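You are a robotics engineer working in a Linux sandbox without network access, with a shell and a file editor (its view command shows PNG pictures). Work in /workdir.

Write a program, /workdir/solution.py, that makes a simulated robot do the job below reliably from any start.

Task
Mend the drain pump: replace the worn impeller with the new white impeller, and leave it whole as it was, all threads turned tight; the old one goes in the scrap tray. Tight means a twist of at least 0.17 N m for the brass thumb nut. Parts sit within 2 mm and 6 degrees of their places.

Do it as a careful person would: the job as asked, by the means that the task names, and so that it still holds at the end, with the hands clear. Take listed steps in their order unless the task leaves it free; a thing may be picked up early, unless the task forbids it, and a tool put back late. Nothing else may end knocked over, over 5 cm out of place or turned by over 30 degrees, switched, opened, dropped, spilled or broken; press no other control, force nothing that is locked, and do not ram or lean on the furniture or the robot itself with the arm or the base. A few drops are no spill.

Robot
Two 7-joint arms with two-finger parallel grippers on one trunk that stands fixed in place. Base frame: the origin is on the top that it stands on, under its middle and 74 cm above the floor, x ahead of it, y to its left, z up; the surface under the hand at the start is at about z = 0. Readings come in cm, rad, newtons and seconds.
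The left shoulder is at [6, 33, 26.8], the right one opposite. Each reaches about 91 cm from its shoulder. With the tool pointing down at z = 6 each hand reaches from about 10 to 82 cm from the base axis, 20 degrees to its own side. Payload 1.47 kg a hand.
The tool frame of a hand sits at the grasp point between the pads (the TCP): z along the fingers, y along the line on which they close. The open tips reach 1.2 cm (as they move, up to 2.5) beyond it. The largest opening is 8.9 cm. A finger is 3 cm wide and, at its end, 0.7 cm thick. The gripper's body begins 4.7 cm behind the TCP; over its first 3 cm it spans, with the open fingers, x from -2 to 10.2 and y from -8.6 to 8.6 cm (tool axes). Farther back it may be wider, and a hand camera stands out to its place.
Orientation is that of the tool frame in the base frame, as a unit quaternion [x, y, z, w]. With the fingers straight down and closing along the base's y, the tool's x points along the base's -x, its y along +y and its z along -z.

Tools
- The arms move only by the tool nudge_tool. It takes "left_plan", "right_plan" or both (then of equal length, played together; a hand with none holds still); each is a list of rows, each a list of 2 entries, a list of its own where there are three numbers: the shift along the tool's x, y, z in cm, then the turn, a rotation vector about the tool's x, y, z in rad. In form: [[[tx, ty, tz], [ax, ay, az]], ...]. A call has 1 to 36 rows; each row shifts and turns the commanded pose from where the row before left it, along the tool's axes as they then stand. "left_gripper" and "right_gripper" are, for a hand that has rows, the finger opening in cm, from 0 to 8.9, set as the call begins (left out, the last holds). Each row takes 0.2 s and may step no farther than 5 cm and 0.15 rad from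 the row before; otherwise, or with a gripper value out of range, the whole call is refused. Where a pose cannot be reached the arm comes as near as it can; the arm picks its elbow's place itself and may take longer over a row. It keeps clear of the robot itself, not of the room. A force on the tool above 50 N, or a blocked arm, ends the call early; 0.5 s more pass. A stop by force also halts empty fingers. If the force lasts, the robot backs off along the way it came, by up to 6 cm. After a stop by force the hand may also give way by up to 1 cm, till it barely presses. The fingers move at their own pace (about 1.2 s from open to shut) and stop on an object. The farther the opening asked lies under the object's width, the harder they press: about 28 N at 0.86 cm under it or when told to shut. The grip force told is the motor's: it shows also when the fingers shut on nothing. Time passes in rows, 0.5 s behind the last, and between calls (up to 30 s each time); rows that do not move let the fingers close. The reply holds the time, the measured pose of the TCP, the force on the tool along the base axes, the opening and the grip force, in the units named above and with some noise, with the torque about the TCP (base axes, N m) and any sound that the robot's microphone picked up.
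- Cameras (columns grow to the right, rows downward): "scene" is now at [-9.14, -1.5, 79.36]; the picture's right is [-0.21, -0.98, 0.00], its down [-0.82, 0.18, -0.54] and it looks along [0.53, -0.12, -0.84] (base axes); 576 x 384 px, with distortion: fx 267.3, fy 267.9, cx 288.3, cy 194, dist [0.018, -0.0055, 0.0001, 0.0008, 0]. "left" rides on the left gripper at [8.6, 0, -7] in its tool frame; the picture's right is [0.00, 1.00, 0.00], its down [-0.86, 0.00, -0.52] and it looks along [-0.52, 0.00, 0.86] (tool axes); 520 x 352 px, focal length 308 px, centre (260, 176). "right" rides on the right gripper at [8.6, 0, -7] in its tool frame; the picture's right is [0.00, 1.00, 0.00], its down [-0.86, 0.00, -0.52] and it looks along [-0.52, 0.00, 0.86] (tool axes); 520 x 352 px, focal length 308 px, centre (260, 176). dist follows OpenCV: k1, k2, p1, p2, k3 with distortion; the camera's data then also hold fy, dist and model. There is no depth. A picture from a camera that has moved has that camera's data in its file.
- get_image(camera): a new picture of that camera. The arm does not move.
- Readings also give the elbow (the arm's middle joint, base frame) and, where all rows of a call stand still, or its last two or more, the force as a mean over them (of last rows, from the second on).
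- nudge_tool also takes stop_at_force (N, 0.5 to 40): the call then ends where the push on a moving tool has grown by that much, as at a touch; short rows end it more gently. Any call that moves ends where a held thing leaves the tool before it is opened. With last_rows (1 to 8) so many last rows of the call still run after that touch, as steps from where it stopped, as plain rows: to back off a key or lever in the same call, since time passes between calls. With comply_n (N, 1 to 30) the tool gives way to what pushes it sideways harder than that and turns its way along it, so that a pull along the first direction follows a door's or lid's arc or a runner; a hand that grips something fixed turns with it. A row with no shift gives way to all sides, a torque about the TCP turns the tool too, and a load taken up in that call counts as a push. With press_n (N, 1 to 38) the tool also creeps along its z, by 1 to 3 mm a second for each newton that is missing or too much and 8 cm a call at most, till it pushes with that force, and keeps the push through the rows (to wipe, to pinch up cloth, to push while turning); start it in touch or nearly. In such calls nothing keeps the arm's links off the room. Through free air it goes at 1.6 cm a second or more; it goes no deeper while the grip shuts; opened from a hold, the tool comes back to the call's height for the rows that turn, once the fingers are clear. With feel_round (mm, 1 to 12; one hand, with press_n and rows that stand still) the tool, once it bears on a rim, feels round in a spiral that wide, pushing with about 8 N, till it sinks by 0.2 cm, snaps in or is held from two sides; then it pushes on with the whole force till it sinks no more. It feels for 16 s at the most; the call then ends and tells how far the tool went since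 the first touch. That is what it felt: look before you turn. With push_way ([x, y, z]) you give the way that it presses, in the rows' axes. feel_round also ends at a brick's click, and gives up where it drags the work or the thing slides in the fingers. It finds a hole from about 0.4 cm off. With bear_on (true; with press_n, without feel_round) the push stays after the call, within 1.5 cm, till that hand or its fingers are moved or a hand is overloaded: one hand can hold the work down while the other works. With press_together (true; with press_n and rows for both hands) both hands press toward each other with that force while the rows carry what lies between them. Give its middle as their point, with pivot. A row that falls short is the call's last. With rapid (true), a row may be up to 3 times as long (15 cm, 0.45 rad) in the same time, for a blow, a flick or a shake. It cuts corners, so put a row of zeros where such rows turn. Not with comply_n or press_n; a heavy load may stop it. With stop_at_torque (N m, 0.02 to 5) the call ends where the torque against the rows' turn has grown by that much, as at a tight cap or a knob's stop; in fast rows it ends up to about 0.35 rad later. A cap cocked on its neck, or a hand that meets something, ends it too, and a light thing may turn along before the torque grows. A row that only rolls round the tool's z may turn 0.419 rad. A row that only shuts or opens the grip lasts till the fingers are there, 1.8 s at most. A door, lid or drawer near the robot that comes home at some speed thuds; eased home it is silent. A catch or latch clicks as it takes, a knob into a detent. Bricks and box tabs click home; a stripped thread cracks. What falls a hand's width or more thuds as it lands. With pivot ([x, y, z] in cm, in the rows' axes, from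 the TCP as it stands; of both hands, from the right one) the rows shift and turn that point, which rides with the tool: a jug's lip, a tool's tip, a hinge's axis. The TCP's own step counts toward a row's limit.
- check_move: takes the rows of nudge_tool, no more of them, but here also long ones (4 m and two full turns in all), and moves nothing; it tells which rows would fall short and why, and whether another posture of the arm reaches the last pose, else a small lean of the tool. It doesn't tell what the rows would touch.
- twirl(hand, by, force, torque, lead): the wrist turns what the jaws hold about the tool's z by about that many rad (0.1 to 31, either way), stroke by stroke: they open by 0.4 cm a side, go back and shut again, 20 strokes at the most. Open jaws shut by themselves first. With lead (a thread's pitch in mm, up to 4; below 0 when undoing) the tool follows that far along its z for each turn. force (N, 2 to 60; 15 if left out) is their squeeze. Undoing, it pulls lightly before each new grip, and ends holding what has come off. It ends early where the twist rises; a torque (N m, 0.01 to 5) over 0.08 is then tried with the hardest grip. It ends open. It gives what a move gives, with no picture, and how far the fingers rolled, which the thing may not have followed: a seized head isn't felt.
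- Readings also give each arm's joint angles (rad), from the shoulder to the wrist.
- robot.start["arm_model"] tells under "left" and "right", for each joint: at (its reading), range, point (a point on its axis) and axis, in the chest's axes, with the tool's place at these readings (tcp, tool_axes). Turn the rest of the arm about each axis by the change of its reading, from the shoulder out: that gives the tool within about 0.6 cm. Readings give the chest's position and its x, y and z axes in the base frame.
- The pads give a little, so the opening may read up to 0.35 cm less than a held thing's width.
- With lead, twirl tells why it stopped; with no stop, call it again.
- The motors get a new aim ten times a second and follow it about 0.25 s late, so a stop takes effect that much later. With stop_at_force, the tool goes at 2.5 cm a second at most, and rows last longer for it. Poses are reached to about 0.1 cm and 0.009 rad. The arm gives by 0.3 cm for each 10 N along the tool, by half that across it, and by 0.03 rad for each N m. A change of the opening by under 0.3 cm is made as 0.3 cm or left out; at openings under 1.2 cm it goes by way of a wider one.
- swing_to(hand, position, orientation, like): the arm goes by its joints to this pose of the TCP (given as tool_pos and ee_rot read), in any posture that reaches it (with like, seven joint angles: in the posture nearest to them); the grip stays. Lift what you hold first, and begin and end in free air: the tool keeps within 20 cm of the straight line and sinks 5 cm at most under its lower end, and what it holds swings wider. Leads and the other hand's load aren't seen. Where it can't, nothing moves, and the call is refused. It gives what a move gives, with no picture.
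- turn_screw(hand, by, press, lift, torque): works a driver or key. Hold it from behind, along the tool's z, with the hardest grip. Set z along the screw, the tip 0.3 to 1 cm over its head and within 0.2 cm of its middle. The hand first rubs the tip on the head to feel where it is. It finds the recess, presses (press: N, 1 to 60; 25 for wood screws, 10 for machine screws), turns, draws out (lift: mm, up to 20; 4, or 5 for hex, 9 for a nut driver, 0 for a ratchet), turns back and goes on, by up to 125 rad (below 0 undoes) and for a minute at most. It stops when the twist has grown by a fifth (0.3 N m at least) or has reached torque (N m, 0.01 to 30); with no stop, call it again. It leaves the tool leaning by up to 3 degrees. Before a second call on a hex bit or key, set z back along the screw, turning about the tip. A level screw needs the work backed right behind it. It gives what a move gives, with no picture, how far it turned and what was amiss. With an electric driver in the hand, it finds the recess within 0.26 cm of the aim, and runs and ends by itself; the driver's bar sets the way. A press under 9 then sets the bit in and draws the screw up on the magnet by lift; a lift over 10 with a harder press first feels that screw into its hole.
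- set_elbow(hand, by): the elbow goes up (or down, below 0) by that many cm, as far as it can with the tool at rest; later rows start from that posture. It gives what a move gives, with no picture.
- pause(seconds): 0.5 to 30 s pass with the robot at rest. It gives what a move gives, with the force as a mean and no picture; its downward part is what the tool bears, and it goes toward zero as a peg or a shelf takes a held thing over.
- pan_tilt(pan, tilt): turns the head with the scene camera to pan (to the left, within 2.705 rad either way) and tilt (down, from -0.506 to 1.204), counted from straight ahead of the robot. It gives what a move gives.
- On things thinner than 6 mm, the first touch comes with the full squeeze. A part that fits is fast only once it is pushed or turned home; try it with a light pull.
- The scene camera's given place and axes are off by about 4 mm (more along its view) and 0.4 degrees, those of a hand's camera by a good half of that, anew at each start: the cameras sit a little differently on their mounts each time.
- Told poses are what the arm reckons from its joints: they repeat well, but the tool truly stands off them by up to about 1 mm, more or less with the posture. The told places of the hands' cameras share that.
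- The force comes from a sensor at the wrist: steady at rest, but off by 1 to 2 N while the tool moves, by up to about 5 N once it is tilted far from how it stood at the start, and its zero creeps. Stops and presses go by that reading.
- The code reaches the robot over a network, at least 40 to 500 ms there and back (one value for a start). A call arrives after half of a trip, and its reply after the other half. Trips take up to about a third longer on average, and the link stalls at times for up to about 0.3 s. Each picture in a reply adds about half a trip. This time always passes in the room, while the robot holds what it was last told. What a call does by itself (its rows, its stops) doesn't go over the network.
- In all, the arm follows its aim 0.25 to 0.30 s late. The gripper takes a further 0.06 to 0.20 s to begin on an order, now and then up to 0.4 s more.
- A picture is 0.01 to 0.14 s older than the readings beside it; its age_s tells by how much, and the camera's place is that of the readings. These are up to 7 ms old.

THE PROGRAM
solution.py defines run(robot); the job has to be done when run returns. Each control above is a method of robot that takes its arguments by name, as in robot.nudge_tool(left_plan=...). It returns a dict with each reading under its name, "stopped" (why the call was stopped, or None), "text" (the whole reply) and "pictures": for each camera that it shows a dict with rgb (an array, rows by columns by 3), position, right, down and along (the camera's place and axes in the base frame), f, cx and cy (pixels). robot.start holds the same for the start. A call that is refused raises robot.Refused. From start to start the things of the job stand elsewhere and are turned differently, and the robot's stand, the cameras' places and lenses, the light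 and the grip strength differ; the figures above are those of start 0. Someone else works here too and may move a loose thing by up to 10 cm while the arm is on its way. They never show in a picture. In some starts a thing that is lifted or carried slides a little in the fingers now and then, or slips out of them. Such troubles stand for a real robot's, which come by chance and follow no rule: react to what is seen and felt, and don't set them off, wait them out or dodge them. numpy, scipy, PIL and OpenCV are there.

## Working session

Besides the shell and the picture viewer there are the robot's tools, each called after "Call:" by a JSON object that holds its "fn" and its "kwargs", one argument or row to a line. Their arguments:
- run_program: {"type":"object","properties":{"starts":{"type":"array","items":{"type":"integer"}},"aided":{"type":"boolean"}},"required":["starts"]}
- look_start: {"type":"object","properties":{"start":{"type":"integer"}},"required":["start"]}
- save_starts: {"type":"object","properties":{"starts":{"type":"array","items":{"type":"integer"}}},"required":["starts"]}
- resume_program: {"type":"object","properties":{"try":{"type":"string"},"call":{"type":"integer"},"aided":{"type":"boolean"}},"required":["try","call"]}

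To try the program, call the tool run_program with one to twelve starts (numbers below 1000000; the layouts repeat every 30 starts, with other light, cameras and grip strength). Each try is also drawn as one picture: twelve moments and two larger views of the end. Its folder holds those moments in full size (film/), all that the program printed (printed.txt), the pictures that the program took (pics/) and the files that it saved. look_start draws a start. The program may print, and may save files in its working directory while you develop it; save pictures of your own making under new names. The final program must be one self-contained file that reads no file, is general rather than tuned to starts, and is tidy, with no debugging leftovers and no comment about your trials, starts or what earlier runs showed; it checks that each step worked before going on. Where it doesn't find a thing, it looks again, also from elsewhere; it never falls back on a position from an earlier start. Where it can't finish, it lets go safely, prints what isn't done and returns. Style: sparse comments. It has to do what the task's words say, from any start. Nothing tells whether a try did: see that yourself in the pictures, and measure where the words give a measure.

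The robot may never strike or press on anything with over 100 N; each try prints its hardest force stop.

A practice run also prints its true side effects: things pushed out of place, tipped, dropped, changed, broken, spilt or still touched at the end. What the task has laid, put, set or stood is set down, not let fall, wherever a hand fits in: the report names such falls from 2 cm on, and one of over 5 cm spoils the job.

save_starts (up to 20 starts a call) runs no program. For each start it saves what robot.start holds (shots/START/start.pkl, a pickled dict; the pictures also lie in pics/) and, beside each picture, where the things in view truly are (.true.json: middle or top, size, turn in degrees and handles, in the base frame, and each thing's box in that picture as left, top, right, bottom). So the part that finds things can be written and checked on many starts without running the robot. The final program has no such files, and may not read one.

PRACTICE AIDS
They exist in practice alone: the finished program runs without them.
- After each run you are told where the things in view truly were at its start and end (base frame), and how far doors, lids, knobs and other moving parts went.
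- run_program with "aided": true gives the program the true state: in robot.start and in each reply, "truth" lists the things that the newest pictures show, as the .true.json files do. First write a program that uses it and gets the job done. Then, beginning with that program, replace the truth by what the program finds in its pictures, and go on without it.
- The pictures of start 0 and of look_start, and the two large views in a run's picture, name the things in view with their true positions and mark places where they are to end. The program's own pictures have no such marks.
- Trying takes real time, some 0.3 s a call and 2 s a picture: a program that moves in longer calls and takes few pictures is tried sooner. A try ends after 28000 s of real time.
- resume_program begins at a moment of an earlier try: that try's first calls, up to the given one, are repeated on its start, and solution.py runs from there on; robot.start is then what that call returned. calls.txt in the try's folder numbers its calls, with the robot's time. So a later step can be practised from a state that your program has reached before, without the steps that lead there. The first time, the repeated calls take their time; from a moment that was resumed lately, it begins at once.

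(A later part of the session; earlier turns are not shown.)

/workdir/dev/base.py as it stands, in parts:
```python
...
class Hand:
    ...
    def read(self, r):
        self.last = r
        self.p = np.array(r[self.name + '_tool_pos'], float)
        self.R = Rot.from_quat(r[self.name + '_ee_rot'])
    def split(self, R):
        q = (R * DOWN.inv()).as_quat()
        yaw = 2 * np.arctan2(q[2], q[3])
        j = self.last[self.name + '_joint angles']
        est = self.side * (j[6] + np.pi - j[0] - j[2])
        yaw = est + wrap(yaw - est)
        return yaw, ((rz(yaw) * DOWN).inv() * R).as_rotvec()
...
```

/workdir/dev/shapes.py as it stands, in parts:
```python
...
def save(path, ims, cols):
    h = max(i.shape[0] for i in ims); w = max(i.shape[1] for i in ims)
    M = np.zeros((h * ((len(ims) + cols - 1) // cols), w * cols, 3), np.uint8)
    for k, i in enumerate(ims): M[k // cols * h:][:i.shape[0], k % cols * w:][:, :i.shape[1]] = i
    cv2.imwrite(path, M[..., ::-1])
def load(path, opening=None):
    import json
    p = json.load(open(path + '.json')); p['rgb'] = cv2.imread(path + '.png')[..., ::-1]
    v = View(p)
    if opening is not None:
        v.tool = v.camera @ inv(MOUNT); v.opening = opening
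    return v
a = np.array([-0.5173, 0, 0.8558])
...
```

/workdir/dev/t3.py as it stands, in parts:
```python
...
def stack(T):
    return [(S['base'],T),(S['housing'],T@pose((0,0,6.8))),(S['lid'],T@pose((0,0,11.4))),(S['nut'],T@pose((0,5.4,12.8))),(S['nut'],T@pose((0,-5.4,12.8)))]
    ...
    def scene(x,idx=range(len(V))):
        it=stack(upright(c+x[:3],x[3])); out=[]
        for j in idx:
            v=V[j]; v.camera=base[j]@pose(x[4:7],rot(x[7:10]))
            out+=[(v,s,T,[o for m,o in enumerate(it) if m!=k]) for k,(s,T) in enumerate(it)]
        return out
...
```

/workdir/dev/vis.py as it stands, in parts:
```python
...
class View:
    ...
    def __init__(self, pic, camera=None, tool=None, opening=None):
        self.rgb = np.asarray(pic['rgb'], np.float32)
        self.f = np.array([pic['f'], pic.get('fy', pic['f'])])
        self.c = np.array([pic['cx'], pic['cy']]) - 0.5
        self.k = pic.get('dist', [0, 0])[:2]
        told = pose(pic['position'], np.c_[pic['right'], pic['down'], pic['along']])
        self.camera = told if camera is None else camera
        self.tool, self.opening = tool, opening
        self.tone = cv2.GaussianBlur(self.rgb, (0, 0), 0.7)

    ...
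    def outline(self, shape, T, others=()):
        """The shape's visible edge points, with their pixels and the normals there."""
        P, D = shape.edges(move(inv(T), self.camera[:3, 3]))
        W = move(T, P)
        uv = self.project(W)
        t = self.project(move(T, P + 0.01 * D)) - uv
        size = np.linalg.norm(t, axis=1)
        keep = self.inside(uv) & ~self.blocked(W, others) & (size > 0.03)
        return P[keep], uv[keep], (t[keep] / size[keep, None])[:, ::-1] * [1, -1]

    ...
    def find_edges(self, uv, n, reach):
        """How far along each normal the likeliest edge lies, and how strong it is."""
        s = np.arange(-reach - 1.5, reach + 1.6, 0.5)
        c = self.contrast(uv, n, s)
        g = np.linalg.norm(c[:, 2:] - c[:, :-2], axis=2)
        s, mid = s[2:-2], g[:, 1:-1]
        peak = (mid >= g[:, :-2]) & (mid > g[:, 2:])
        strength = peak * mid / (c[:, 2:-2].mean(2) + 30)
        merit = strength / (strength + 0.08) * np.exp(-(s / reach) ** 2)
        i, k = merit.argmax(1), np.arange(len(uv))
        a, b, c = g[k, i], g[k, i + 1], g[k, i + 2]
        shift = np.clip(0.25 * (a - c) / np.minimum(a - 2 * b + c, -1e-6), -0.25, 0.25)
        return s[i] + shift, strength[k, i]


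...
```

View /workdir/v/a.png

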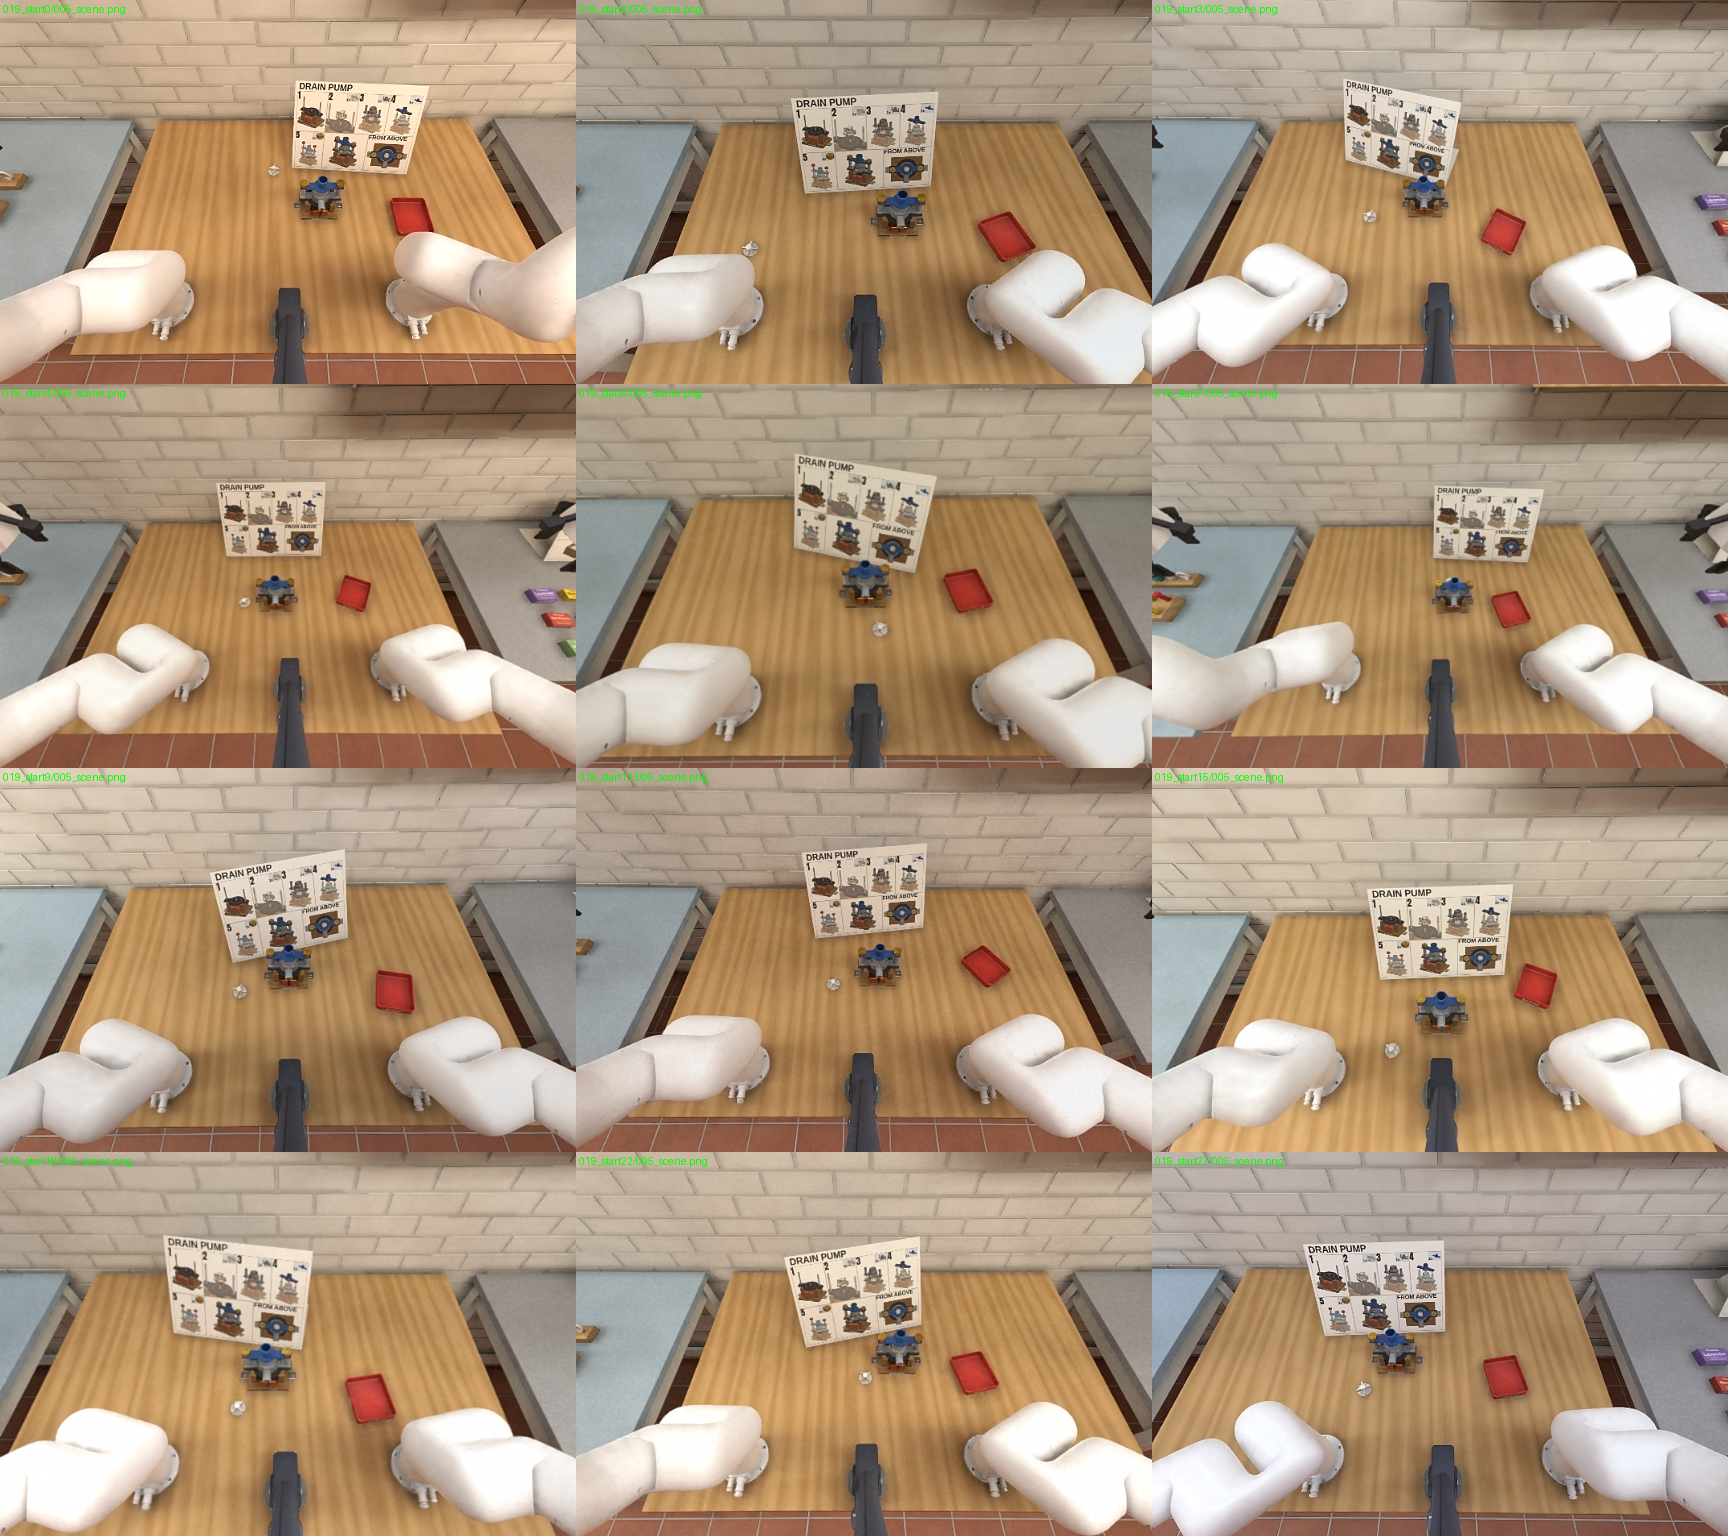

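```bash
cd /workdir; ls runs/010_start1/pics runs/011_start1/pics runs/012_start1/pics | grep png | tr '\n' ' '; cat > dev/t4.py <<'E'
import sys,glob,pickle; sys.path.insert(0,'dev')
from shapes import *
def tones(rgb):
    c=np.log(cv2.GaussianBlur(rgb.astype(np.float32),(0,0),0.8)+6)
    t=np.dstack([c[...,0]-c[...,1],c[...,2]-c[...,1],c[...,1]])
    w=(t[...,0]>0.1)&(t[...,0]<0.45)&(t[...,1]<-0.35)&(t[...,1]>-0.9)&(t[...,2]>4.2)
    return t-np.median(t[w],0), np.median(t[w],0), w.mean()
ims=[]
for f in sys.argv[1:]:
    rgb=cv2.imread(f)[...,::-1]; t,m,fr=tones(rgb); print(f,np.round(m,2),round(fr,2))
    ims+=[rgb,np.repeat(np.clip(128+t[...,:1]*250,0,255),3,2).astype(np.uint8),np.repeat(np.clip(128+t[...,1:2]*200,0,255),3,2).astype(np.uint8)]
save('v/a.png',ims,3)
E
python dev/t4.py runs/019_start*/pics/005_scene.png shots/{3,4,5,6,7,8,9,10,11,12}/pics/000_left.png
```

```text
080_left.png 082_left.png 086_right.png 091_right.png 099_right.png 086_right.png 093_right.png 103_right.png 104_right.png 113_right.png 117_left.png 119_left.png 121_left.png 123_left.png 125_left.png 130_left.png 133_left.png runs/019_start0/pics/005_scene.png [ 0.31 -0.48  4.97] 0.3
runs/019_start11/pics/005_scene.png [ 0.28 -0.44  4.89] 0.28
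runs/019_start15/pics/005_scene.png [ 0.24 -0.43  5.02] 0.29
runs/019_start18/pics/005_scene.png [ 0.25 -0.43  5.01] 0.34
runs/019_start2/pics/005_scene.png [ 0.26 -0.44  4.87] 0.34
runs/019_start22/pics/005_scene.png [ 0.27 -0.44  5.  ] 0.29
runs/019_start27/pics/005_scene.png [ 0.24 -0.37  4.91] 0.18
runs/019_start3/pics/005_scene.png [ 0.24 -0.41  5.  ] 0.25
runs/019_start4/pics/005_scene.png [ 0.29 -0.47  4.91] 0.23
runs/019_start5/pics/005_scene.png [ 0.26 -0.46  4.87] 0.34
runs/019_start7/pics/005_scene.png [ 0.24 -0.43  4.95] 0.23
runs/019_start9/pics/005_scene.png [ 0.25 -0.42  4.91] 0.28
shots/3/pics/000_left.png [ 0.32 -0.47  5.  ] 0.58
shots/4/pics/000_left.png [ 0.32 -0.49  4.93] 0.56
shots/5/pics/000_left.png [ 0.24 -0.45  4.99] 0.5
shots/6/pics/000_left.png [ 0.33 -0.48  4.78] 0.44
shots/7/pics/000_left.png [ 0.28 -0.46  4.99] 0.45
shots/8/pics/000_left.png [ 0.17 -0.39  5.13] 0.49
shots/9/pics/000_left.png [ 0.25 -0.42  5.03] 0.49
shots/10/pics/000_left.png [ 0.26 -0.41  4.85] 0.55
shots/11/pics/000_left.png [ 0.25 -0.43  5.04] 0.58
shots/12/pics/000_left.png [ 0.26 -0.41  4.96] 0.53
```

```bash
cd /workdir; python dev/t4.py runs/019_start2/pics/005_scene.png runs/010_start1/pics/080_left.png runs/012_start1/pics/113_right.png runs/012_start1/pics/117_left.png runs/009_start1/pics/068_left.png
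```

```text
runs/019_start2/pics/005_scene.png [ 0.26 -0.44  4.87] 0.34
runs/010_start1/pics/080_left.png [ 0.28 -0.45  5.02] 0.77
runs/012_start1/pics/113_right.png [ 0.21 -0.42  5.  ] 0.62
runs/012_start1/pics/117_left.png [ 0.28 -0.45  5.06] 0.75
runs/009_start1/pics/068_left.png [ 0.28 -0.46  4.96] 0.73
```

View /workdir/v/a.png

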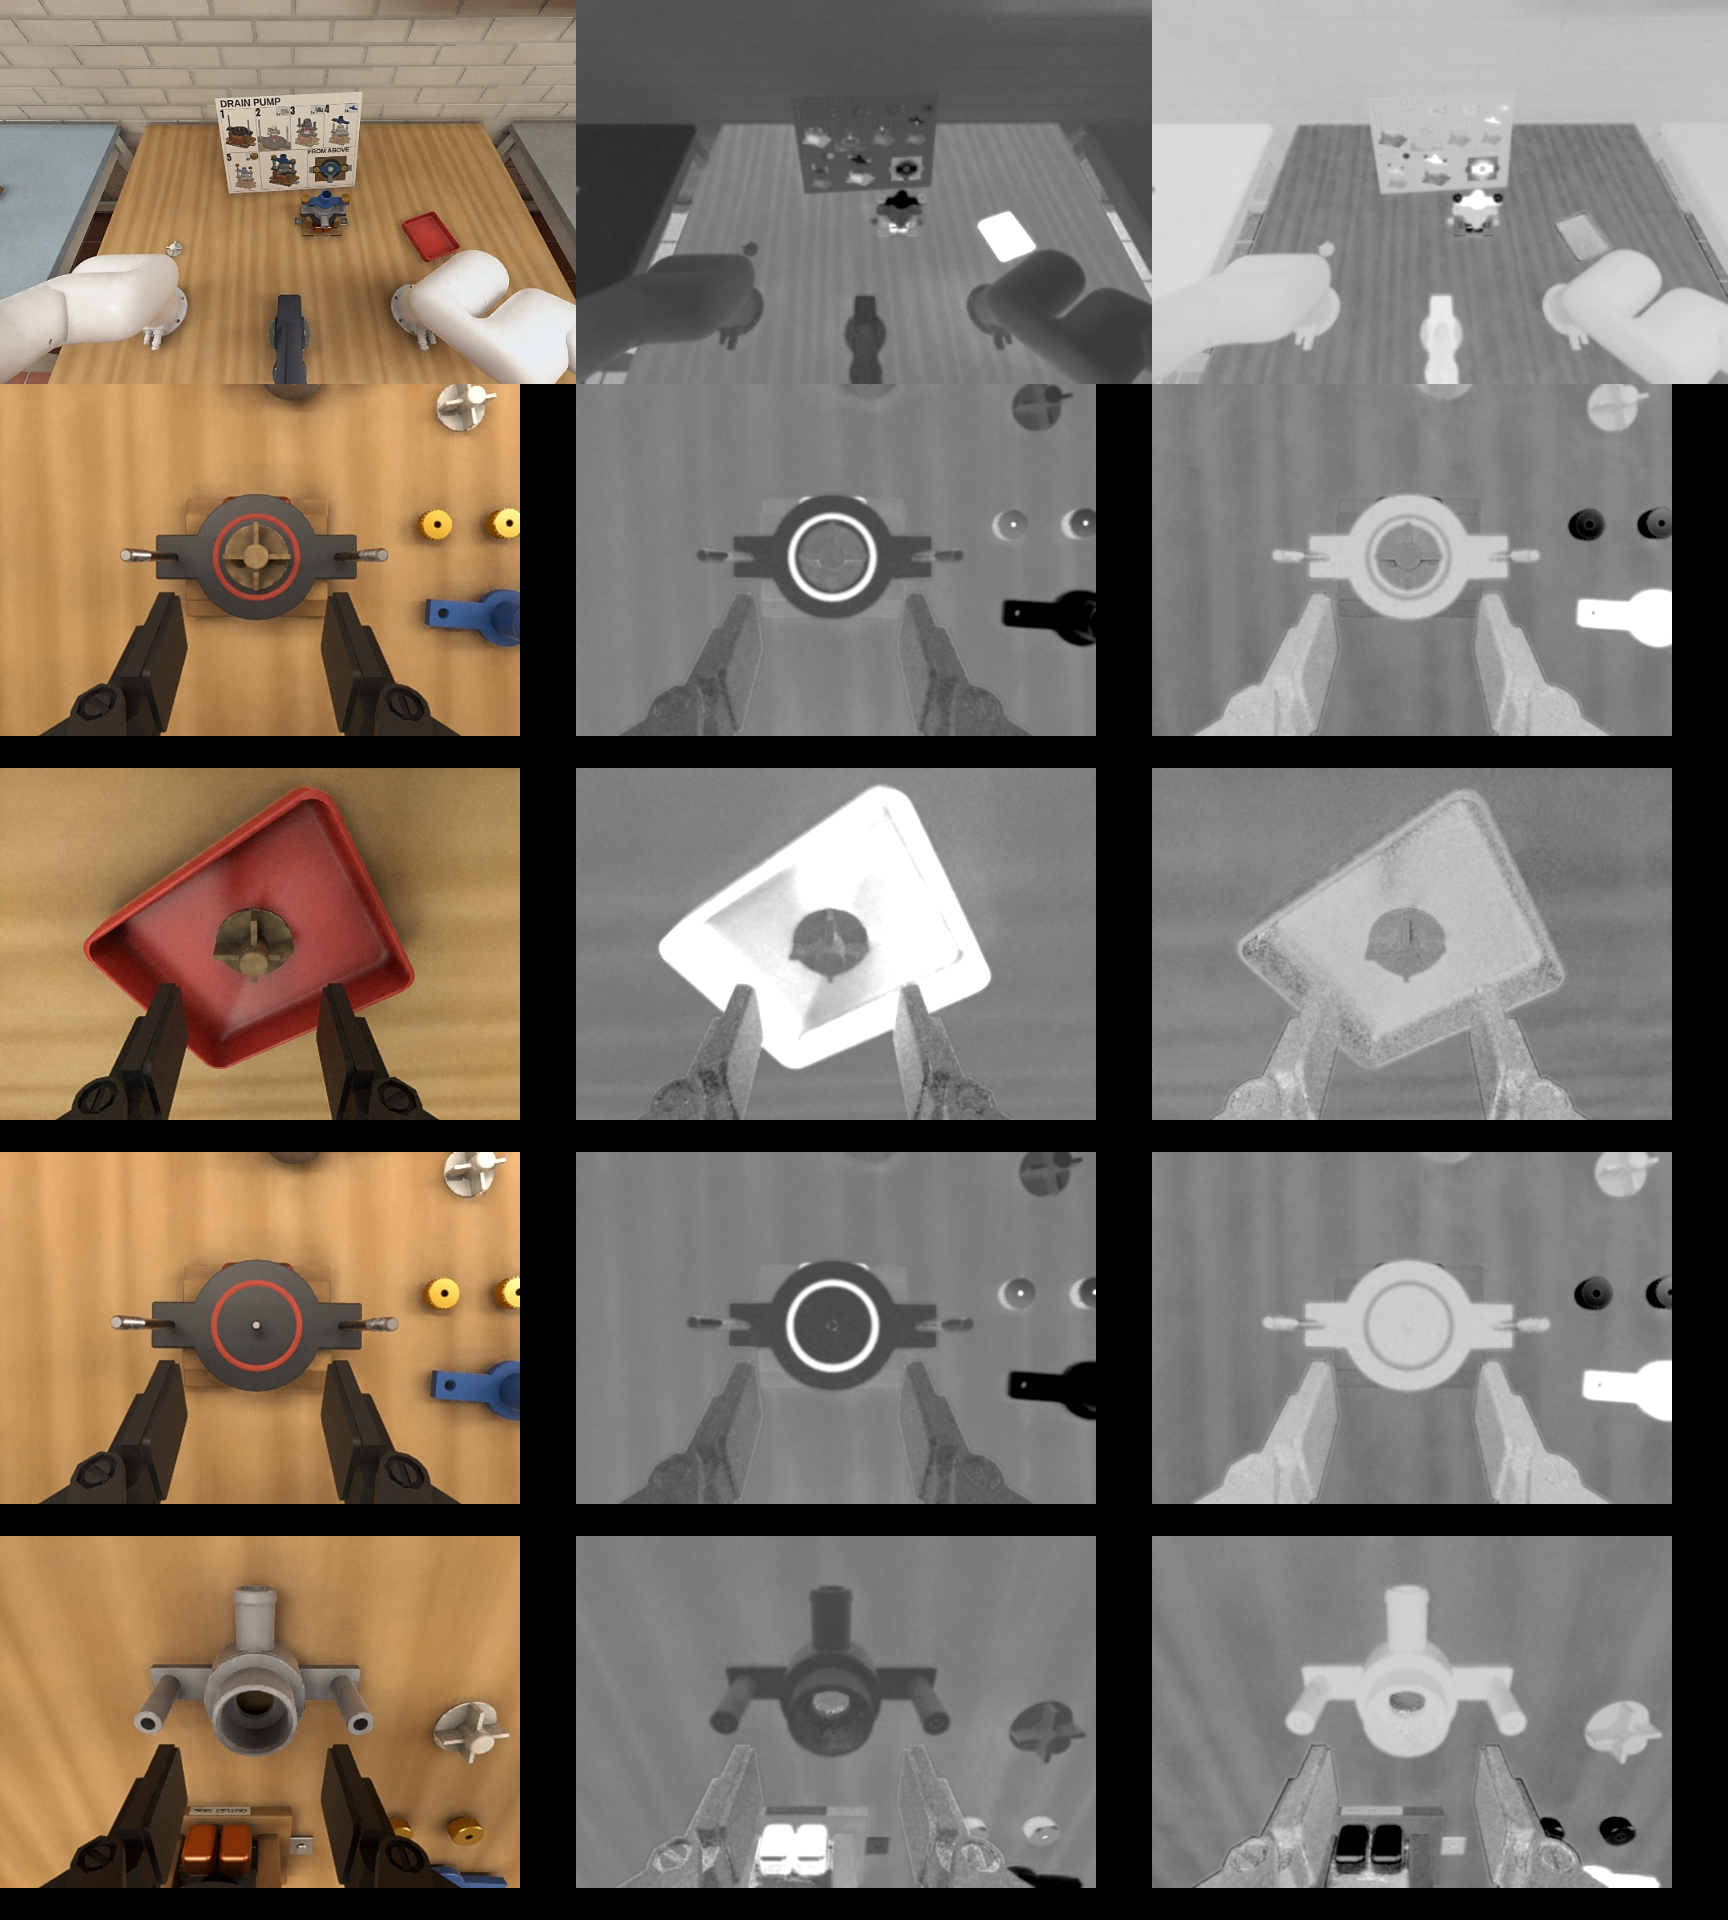

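```bash
mkdir -p /workdir/src; cd /workdir; cat > src/a_geometry.py <<'E'
"""Replace the drain pump's worn impeller. Lengths are in cm, angles in rad, poses are 4 x 4 matrices."""
import cv2
import numpy as np
from numpy.linalg import inv, norm
from scipy.spatial.transform import Rotation

X, Y, Z = np.eye(3)
DOWN = np.diag([-1.0, 1.0, -1.0])
TURN = 2 * np.pi


class Mishap(Exception):
    """A step went wrong and may be tried again."""


class Stuck(Exception):
    """The job cannot go on."""


# Poses

def rot(vector):
    return cv2.Rodrigues(np.asarray(vector, float))[0]


def rotvec(R):
    return Rotation.from_matrix(R).as_rotvec()


def wrap(angle, period=TURN):
    return (angle + period / 2) % period - period / 2


def pose(p=(0, 0, 0), R=np.eye(3)):
    T = np.eye(4)
    T[:3, :3], T[:3, 3] = R, p
    return T


def upright(p, yaw=0.0):
    return pose(p, rot(Z * yaw))


def tool(p, yaw, lean=(0, 0, 0)):
    return pose(p, rot(Z * yaw) @ DOWN @ rot(lean))


def yaw_and_lean(T):
    q = Rotation.from_matrix(T[:3, :3] @ DOWN).as_quat()
    yaw = 2 * np.arctan2(q[2], q[3])
    return yaw, rotvec(DOWN @ rot(-Z * yaw) @ T[:3, :3])


def nudged(T, shift, turn=(0, 0, 0)):
    return pose(T[:3, 3] + shift, rot(turn) @ T[:3, :3])


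def raised(T, dz):
    return nudged(T, Z * dz)


def difference(A, B):
    return B[:3, 3] - A[:3, 3], rotvec(B[:3, :3] @ A[:3, :3].T)


def distance(A, B):
    return norm(B[:3, 3] - A[:3, 3])


def tilt(T):
    return np.arccos(np.clip(T[2, 2], -1, 1))


def move(T, P):
    return np.asarray(P) @ T[:3, :3].T + T[:3, 3]


def between(A, B, step):
    shift, turn = difference(A, B)
    n = int(max(norm(shift) / step, norm(turn) / min(0.14, step / 8))) + 1
    return [nudged(A, shift * i / n, turn * i / n) for i in range(1, n + 1)]


# Shapes

SKIN = 0.01


def line(a, b, gap):
    length = norm(b - a)
    n = max(0, int(length / gap - 0.3))
    return a + (np.arange(n)[:, None] + 1) / (n + 1) * (b - a), np.tile((b - a) / length, (n, 1))


class Rod:
    """A solid cylinder from a to b; ends names the rims that show as edges."""

    def __init__(self, a, b, r, ends=(0, 1)):
        self.a, self.r, self.ends = np.array(a, float), r, ends
        self.h = norm(b - self.a)
        self.w = (b - self.a) / self.h
        self.u = np.cross(Y, self.w)
        self.v = np.cross(self.w, self.u)
        self.axes = np.c_[self.u, self.v, self.w]
        self.corners = np.vstack([self.rim(h, 24)[0] for h in (0, self.h)])

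    def rim(self, h, n):
        t = (np.arange(n)[:, None] + 0.5) * TURN / n
        return (self.a + h * self.w + self.r * (np.cos(t) * self.u + np.sin(t) * self.v),
                np.cos(t) * self.v - np.sin(t) * self.u)

    def edges(self, eye, gap):
        out = [self.rim(end * self.h, max(10, int(TURN * self.r / gap))) for end in self.ends]
        du, dv, _ = (eye - self.a) @ self.axes
        if np.hypot(du, dv) > 1.05 * self.r:
            for side in (-1, 1):
                t = np.arctan2(dv, du) + side * np.arccos(self.r / np.hypot(du, dv))
                p = self.a + self.r * (np.cos(t) * self.u + np.sin(t) * self.v)
                out.append(line(p, p + self.h * self.w, gap))
        return out

    def holds(self, P):
        q = (P - self.a) @ self.axes
        return (np.hypot(q[:, 0], q[:, 1]) < self.r + SKIN) & (abs(q[:, 2] - self.h / 2) < self.h / 2 + SKIN)

    def span(self, P, D):
        p, d = (P - self.a) @ self.axes, D @ self.axes
        a = (d[:, :2] ** 2).sum(1) + 1e-12
        b = (p[:, :2] * d[:, :2]).sum(1)
        root = np.sqrt(np.maximum(b * b - a * ((p[:, :2] ** 2).sum(1) - (self.r - SKIN) ** 2), 0))
        t = (np.array([[SKIN], [self.h - SKIN]]) - p[:, 2]) / (d[:, 2] + 1e-12)
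        return np.maximum((-b - root) / a, t.min(0)), np.minimum((-b + root) / a, t.max(0))


class Box:
    """A solid box between two corners."""

    def __init__(self, a, b):
        self.lo, self.hi = np.minimum(a, b), np.maximum(a, b)
        self.corners = np.array([np.where([i & 1, i & 2, i & 4], self.hi, self.lo) for i in range(8)], float)

    def edges(self, eye, gap):
        return [line(self.corners[i], self.corners[i | b], gap) for i in range(8) for b in (1, 2, 4) if not i & b]

    def holds(self, P):
        return ((P > self.lo - SKIN) & (P < self.hi + SKIN)).all(1)

    def span(self, P, D):
        t = (np.array([self.lo + SKIN, self.hi - SKIN])[:, None] - P) / (D + 1e-12)
        return t.min(0).max(1), t.max(0).min(1)

    def surface(self):
        P = np.stack(np.meshgrid(*[np.linspace(a, b, int((b - a) / 1.5) + 2) for a, b in zip(self.lo, self.hi)]), -1)
        return P[(np.isclose(P, self.lo) | np.isclose(P, self.hi)).any(-1)]


def post(r, z0, z1, y=0.0, ends=(0, 1)):
    return Rod((0, y, z0), (0, y, z1), r, ends)


def slab(x, y, z0, z1):
    return Box((-x / 2, -y / 2, z0), (x / 2, y / 2, z1))


def ring(r, z, y=0.0):
    return post(r, z, z + 1, y).rim(0, max(12, int(r * 24)))


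class Shape:
    """Solids with their origin at the foot, and further circles that show on them."""

    def __init__(self, solids, rings=(), gap=0.25):
        self.solids, self.rings, self.gap = solids, list(rings), gap
        self.corners = np.vstack([s.corners for s in solids])
        self.cuts = np.cumsum([len(s.corners) for s in solids])[:-1]
        self.height = self.corners[:, 2].max()

    def hides(self, P, eye):
        out = np.zeros(len(P), bool)
        for solid in self.solids:
            t0, t1 = solid.span(P, eye - P)
            out |= np.minimum(t1, 1) > np.maximum(t0, 0) + 1e-5
        return out

    def edges(self, eye):
        """Points on the edges that can be seen from the eye, and the edges' directions there."""
        pieces = [(*e, np.full(len(e[0]), k)) for k, s in enumerate(self.solids) for e in s.edges(eye, self.gap)]
        pieces += [(*e, np.full(len(e[0]), -1)) for e in self.rings]
        P, D, owner = (np.concatenate(column) for column in zip(*pieces))
        seen = ~self.hides(P, eye)
        for k, solid in enumerate(self.solids):
            seen &= ~(solid.holds(P) & (owner != k) & (owner >= 0))
        return P[seen], D[seen]


STUDS = (5.4, -5.4)
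STUD_TOP, SHAFT_TOP, PLATE_TOP, TRAY_FLOOR = 14.09, 8.5, 6.8, 0.35

NUT = Shape([post(0.68, 0, 0.46, ends=(0,)), post(1.255, 0.46, 1.44)], [ring(0.305, 1.44)], 0.15)
LID = Shape([post(1.73, 0, 0.64, ends=(0,)), post(2.38, 0.64, 1.37), slab(2.19, 12.98, 0.64, 1.37),
             post(1.43, 1.37, 4.4), post(1.55, 3.7, 4.2, ends=())],
            [ring(1.17, 4.4)] + [ring(0.46, 1.37, y) for y in STUDS])
HOUSING = Shape([post(2.9, 0, 2.91), post(2.2, 2.91, 5.17), slab(2.2, 13.0, 0, 0.64),
                 Rod((-2, 0, 1.42), (-5.87, 0, 1.42), 1.06, (1,)), Rod((-5.1, 0, 1.42), (-5.67, 0, 1.42), 1.14, ())]
                + [post(0.69, 0.64, 5.17, y) for y in STUDS],
                [ring(1.9, 5.17)] + [ring(0.38, 5.17, y) for y in STUDS])
IMPELLER = Shape([post(2.1, 0, 0.23), post(0.73, 0.23, 2.22), slab(0.29, 4.18, 0.23, 1.58),
                  slab(4.18, 0.29, 0.23, 1.58)], gap=0.15)
PLATE = Shape([post(4.18, 6.17, PLATE_TOP), slab(2.88, 13.24, 6.17, PLATE_TOP),
               post(0.19, PLATE_TOP, SHAFT_TOP, ends=(1,))]
              + [post(0.278, PLATE_TOP, STUD_TOP, y, (1,)) for y in STUDS],
              [ring(2.51, PLATE_TOP), ring(2.87, PLATE_TOP)])
MOTOR = Shape([slab(11.0, 12.0, 0, 2.0), slab(3.0, 16.0, 0, 1.0), slab(9.0, 10.0, 2.0, 6.1)])
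TRAY = Shape([slab(10.0, 12.0, 0, 2.8), slab(10.7, 12.7, 2.4, 2.8)])
LEAFLET = Shape([slab(19.3 * (1 - k / 12), 42.0, 26.5 * k / 12, 26.5 * (k + 1) / 12) for k in range(12)])
COLUMN = Shape([post(8.0, 0, 45.0)])


def fingertip(opening):
    """How far the tips reach beyond the TCP."""
    return np.sqrt(5.5 ** 2 - (opening / 2 - 0.9) ** 2) - 2.98


def fingers(opening):
    end, w = fingertip(opening), opening / 2
    return Shape([box for s in (-1, 1) for box in (
        Box((-1.6, s * (w - 0.03), end), (1.6, s * (w + 0.85), end - 2.0)),
        Box((-1.6, s * (w - 0.03), end - 1.5), (1.6, s * (w + 1.5), end - 6.0)),
        Box((-1.7, s * (w + 0.2), end - 3.9), (2.1, s * (w + 2.6), end - 7.0)),
        Box((-1.7, s * (w + 0.2), end - 4.9), (2.1, s * (w + 5.0), end - 8.0)))])


def gripper(opening):
    """Points on the outside of the gripper, with its camera and the wrist."""
    body = [Box((-2, -5, -4.7), (10.2, 5, -12)), Box((-5, -6, -7.7), (5, 6, -22))]
    return np.vstack([box.surface() for box in fingers(opening).solids + body])

E
cat > src/b_vision.py <<'E'

# Vision

# Log ratios of red and blue to green, and log brightness, all relative to the table's wood.
COLOURS = {
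    'wood': lambda r, b, light: (abs(r) < 0.1) & (abs(b) < 0.15) & (light > -0.6),
    'blue': lambda r, b, light: (r < -0.4) & (b > 0.6),
    'red': lambda r, b, light: (r > 0.4) & (b > -0.1),
    'brass': lambda r, b, light: (abs(r) < 0.45) & (b < -0.25),
    'pale': lambda r, b, light: (r < 0.0) & (r > -0.4) & (b > 0.13) & (b < 0.6) & (light > -1.4),
    'brown': lambda r, b, light: (abs(r) < 0.17) & (abs(b) < 0.22) & (light < -0.3),
}


def grown(mask, pixels):
    return cv2.dilate(mask.astype(np.uint8), np.ones((2 * pixels + 1,) * 2, np.uint8)) > 0


def blobs(mask, least=12):
    n, labels, stats, _ = cv2.connectedComponentsWithStats(mask.astype(np.uint8))
    order = np.argsort(-stats[1:, cv2.CC_STAT_AREA])[:25] + 1
    return [labels == k for k in order if stats[k, cv2.CC_STAT_AREA] >= least]


def middle(mask):
    m = cv2.moments(mask.astype(np.uint8), True)
    return np.array([m['m10'], m['m01']]) / max(m['m00'], 1)


class View:
    """A picture with its camera. screens are the (shape, pose) pairs that ride in front of the lens."""

    def __init__(self, picture):
        rgb = np.asarray(picture['rgb'], np.float32)
        self.size = rgb.shape[:2]
        self.f = np.array([picture['f'], picture.get('fy', picture['f'])])
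        self.c = np.array([picture['cx'], picture['cy']]) - 0.5
        self.k = picture.get('dist', (0, 0))[:2]
        self.camera = pose(picture['position'], np.c_[picture['right'], picture['down'], picture['along']])
        self.tool, self.screens = None, []
        self.tone = cv2.GaussianBlur(rgb, (0, 0), 0.7)
        red, green, blue = np.log(self.tone + 6).transpose(2, 0, 1)
        self.chroma = np.stack([red - green, blue - green, green])
        woody = (abs(self.chroma[0] - 0.28) < 0.18) & (abs(self.chroma[1] + 0.53) < 0.25) & (green > 4.2)
        wood = np.median(self.chroma[:, woody], 1) if woody.mean() > 0.03 else np.array([0.26, -0.44, 4.95])
        self.chroma -= wood[:, None, None]

    def mask(self, colour):
        return COLOURS[colour](*self.chroma)

    def project(self, P):
        q = (P - self.camera[:3, 3]) @ self.camera[:3, :3]
        n = q[..., :2] / np.maximum(q[..., 2:], 0.5)
        r2 = np.minimum((n * n).sum(-1, keepdims=True), 3)
        return self.c + self.f * n * (1 + r2 * (self.k[0] + r2 * self.k[1]))

    def ground(self, uv, z=0.0):
        d = (uv - self.c) / self.f
        d = self.camera[:3, :3] @ np.append(d / (1 + d @ d * (self.k[0] + d @ d * self.k[1])), 1)
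        return self.camera[:3, 3] + d * (z - self.camera[2, 3]) / min(d[2], -1e-3)

    def inside(self, uv):
        return ((uv > 3) & (uv < np.array(self.size[::-1]) - 4)).all(-1)

    def silhouette(self, *items):
        mask = np.zeros(self.size, np.uint8)
        for shape, T in items:
            uv = np.clip(self.project(move(T, shape.corners)), -4000, 4000)
            for corners in np.split(np.round(uv * 16).astype(np.int32), shape.cuts):
                cv2.fillConvexPoly(mask, cv2.convexHull(corners), 1, shift=4)
        return mask.view(bool)

    def unhidden(self, others=()):
        return ~grown(self.silhouette(*self.screens, *others), 1)

    def overlap(self, shape, T, blob, free):
        own = self.silhouette((shape, T)) & free
        return np.count_nonzero(own & blob) / (np.count_nonzero(own | blob) + 1)

    def share(self, colour, shape, T, others=()):
        """How much of the shape's visible area has that colour."""
        own = self.silhouette((shape, T)) & self.unhidden(others)
        return np.count_nonzero(own & self.mask(colour)) / (np.count_nonzero(own) + 1)

    def outline(self, shape, T, others=()):
        """The shape's visible edge points, with their pixels and the normals there."""
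        eye = self.camera[:3, 3]
        P, D = shape.edges(move(inv(T), eye))
        W = move(T, P)
        uv = self.project(W)
        along = self.project(move(T, P + 0.01 * D)) - uv
        length = norm(along, axis=1)
        keep = self.inside(uv) & (length > 0.015)
        for other, S in (*self.screens, *others):
            keep &= ~other.hides(move(inv(S), W), move(inv(S), eye))
        return P[keep], uv[keep], (along[keep] / length[keep, None])[:, ::-1] * [1, -1]

    def find_edges(self, uv, normal, reach):
        """How far along each normal the likeliest edge lies, and how strong it is."""
        if not len(uv):
            return np.zeros(0), np.zeros(0)
        s = np.arange(-reach - 1.5, reach + 1.6, 0.5)
        across = (uv[:, None] + s[:, None] * normal[:, None]).astype(np.float32)
        along = (normal[:, None, ::-1] * [1, -1]).astype(np.float32)
        profile = np.mean([cv2.remap(self.tone, across + k * along, None, cv2.INTER_LINEAR,
                                     borderMode=cv2.BORDER_REPLICATE) for k in (-1, 0, 1)], 0)
        slope = norm(profile[:, 2:] - profile[:, :-2], axis=2)
        s, inner = s[2:-2], slope[:, 1:-1]
        peak = (inner >= slope[:, :-2]) & (inner > slope[:, 2:])
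        strength = peak * inner / (profile[:, 2:-2].mean(2) + 30)
        best, row = (strength / (strength + 0.08) * np.exp(-(s / reach) ** 2)).argmax(1), np.arange(len(uv))
        a, b, c = (slope[row, best + k] for k in range(3))
        return s[best] + np.clip(0.25 * (a - c) / np.minimum(a - 2 * b + c, -1e-6), -0.25, 0.25), strength[row, best]


def adjust(scene, spread, reaches=(5, 4, 3, 2, 1.5, 1.5)):
    """Fit the numbers x of scene(x), a list of (view, shape, pose, others), to the edges in the pictures.

    Returns x and the share of the outline that lies on an edge."""
    stiffness = np.asarray(spread, float) ** -2
    x = np.zeros(len(spread))
    for reach in reaches:
        marks = []
        for view, shape, T, others in scene(x):
            P, uv, normal = view.outline(shape, T, others)
            shift, strength = view.find_edges(uv, normal, reach)
            marks.append((P, uv + shift[:, None] * normal, normal, strength))

        def misses(at):
            return np.concatenate([((view.project(move(T, P)) - uv) * normal).sum(1)
                                   for (view, _, T, _), (P, uv, normal, _) in zip(scene(at), marks)])

        trust = np.concatenate([mark[3] for mark in marks]) ** 2
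        trust /= trust + 0.05 ** 2
        first = misses(x)
        J = np.array([(misses(x + e * 1e-4) - first) * 1e4 for e in np.eye(len(x))]).T
        step = np.zeros(len(x))
        for _ in range(5):
            w = trust / (1 + ((first + J @ step) / (0.3 * reach)) ** 2) ** 2
            step = -np.linalg.solve(J.T @ (w[:, None] * J) + np.diag(stiffness), J.T @ (w * first) + x * stiffness)
        x = x + step
    return x, (trust * np.exp(-((first + J @ step) / 0.9) ** 2)).sum() / (len(trust) + 5)


def refine(views, shape, T, spread, others=()):
    """Fit one shape's pose to the edges; spread is how far it may shift and turn about the base axes."""
    centre = pose(Z * shape.height / 2)

    def placed(x):
        return nudged(T @ centre, x[:3], x[3:]) @ inv(centre)

    x, score = adjust(lambda x: [(view, shape, placed(x), others) for view in views], spread)
    return placed(x), score


def climb(merit, T, steps, rounds=4):
    """Improve a pose by steps, each a shift and a turn, that are halved from round to round."""
    best = merit(T)
    for size in 0.5 ** np.arange(rounds):
        for _ in range(12):
            tries = [nudged(T, s * np.array(shift), s * np.array(turn)) for shift, turn in steps for s in (size, -size)]
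            merits = [merit(A) for A in tries]
            if max(merits) <= best:
                break
            best, T = max(merits), tries[int(np.argmax(merits))]
    return best, T


def match_blobs(view, shape, mask, free, rests, yaws, least=0.5):
    """Poses, at one of the rests, in which the shape's silhouette fits a blob of the mask; the best first."""
    found = []
    radius = norm(shape.corners[:, :2], axis=1).max()
    steps = [(X * radius / 8, 0 * Z), (Y * radius / 8, 0 * Z), (0 * Z, Z * 0.12)]
    for blob in blobs(mask & free):
        centre = middle(blob)
        for rest in rests:
            inner = move(rest, Z * shape.height / 2)
            target = view.ground(centre, inner[2])
            tries = []
            for yaw in yaws:
                T = upright(target * [1, 1, 0], yaw) @ pose(inner * [-1, -1, 0]) @ rest
                own = view.silhouette((shape, T)) & free
                if not least < np.count_nonzero(blob) / (np.count_nonzero(own) + 1) * 1.3 < 2.6:
                    continue
                T = nudged(T, target - view.ground(middle(own), inner[2]))
                tries.append((view.overlap(shape, T, blob, free), T))
            for _, T in sorted(tries, key=lambda t: -t[0])[:2]:
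                found.append(climb(lambda A: view.overlap(shape, A, blob, free), T, steps))
    return sorted((f for f in found if f[0] > least), key=lambda f: -f[0])

E
cat > dev/t5.py <<'E'
import sys,glob,pickle,time
exec(open('src/a_geometry.py').read()+open('src/b_vision.py').read())
def tru(r,n): return [t for t in r['truth'] if n in t['name']]
ims=[]
for s in (0,2,3,4,5,7,9,11,15,18,22,27):
    r=pickle.load(open(f'runs/019_start{s}/scene.pkl','rb')); v=View(r['pictures']['scene'])
    import json; tr=json.load(open(f'shots/{s}/pics/000_scene.true.json'))['things']+r['truth']; r={'truth':tr}
    t0=time.time()
    wood=blobs(v.mask('wood'))[0]; table=np.zeros(v.size,np.uint8); cv2.fillConvexPoly(table,cv2.convexHull(cv2.findNonZero(wood.astype(np.uint8))),1); table=~grown(table==0,2)
    def show(n,f,k=3):
        t=tru(r,n); print('  ',n,(t[0]['centre'][:2],t[0]['yaw']) if t else None,[(round(a,2),np.round(T[:2,3],1).tolist(),round(np.degrees(np.arctan2(T[1,0],T[0,0])))) for a,T in f[:k]])
    print(s)
    f=match_blobs(v,LID,v.mask('blue'),np.ones(v.size,bool),[pose(Z*11.4)],np.arange(8)*np.pi/8,0.4); show('lid',f,4)
    P=nudged(f[0][1],-Z*11.4); pump=[(PLATE,P),(MOTOR,P),(HOUSING,raised(P,6.8)),(LID,raised(P,11.4))]
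    free=table&~grown(v.silhouette(*pump),2)
    f=match_blobs(v,TRAY,v.mask('red'),free,[pose()],np.arange(8)*np.pi/8); show('tray',f,2); T=f[0][1]
    f=match_blobs(v,LEAFLET,grown(~v.mask('wood'),0),free,[pose()],np.arange(-2,3)*0.2); show('leaflet',f); L=f[0][1] if f else pose(X*100)
    free&=~grown(v.silhouette((LEAFLET,L)),2)
    f=match_blobs(v,IMPELLER,v.mask('pale'),free,[pose()],[0,0.8]); show('white',f,4)
    print('   %.1fs'%(time.time()-t0))
    im=v.tone.astype(np.uint8).copy(); im[~v.mask('wood')]//=2
    for it in (pump,[(TRAY,T)],[(LEAFLET,L)]):
        cv2.drawContours(im,cv2.findContours(v.silhouette(*it).astype(np.uint8),cv2.RETR_EXTERNAL,cv2.CHAIN_APPROX_NONE)[0],-1,(0,255,0),1)
    ims.append(im[50:330,80:500])
cv2.imwrite('v/a.png',np.vstack([np.hstack(ims[i:i+4]) for i in (0,4,8)])[...,::-1])
E
python dev/t5.py
```

```text
0
   lid ([36.8, -10.0], -90.0) [(np.float64(0.53), [36.6, -9.9], 2), (np.float64(0.53), [36.5, -10.2], 5)]
   tray ([32.1, -39.8], -91.0) [(np.float64(0.89), [32.2, -40.0], 90), (np.float64(0.82), [32.4, -40.2], 5)]
   leaflet ([61.3, -22.8], -95.0) [(np.float64(0.91), [61.5, -22.8], -4), (np.float64(0.9), [61.7, -22.8], -4), (np.float64(0.9), [8.0, 49.6], 7)]
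   white ([52.2, 5.6], 81.0) [(np.float64(0.94), [52.1, 5.3], -3), (np.float64(0.93), [52.0, 5.3], 64)]
   0.1s
2
   lid ([31.8, -10.0], -90.0) [(np.float64(0.57), [31.5, -9.7], 0), (np.float64(0.56), [31.6, -10.1], 2)]Traceback (most recent call last):
  File "/workdir/dev/t5.py", line 16, in <module>
    f=match_blobs(v,TRAY,v.mask('red'),free,[pose()],np.arange(8)*np.pi/8); show('tray',f,2); T=f[0][1]
                                                                            ~~~~^^^^^^^^^^^^
  File "/workdir/dev/t5.py", line 11, in show
    t=tru(r,n); print('  ',n,(t[0]['centre'][:2],t[0]['yaw']) if t else None,[(round(a,2),np.round(T[:2,3],1).tolist(),round(np.degrees(np.arctan2(T[1,0],T[0,0])))) for a,T in f[:k]])
                              ~~~~^^^^^^^^^^
KeyError: 'centre'
```

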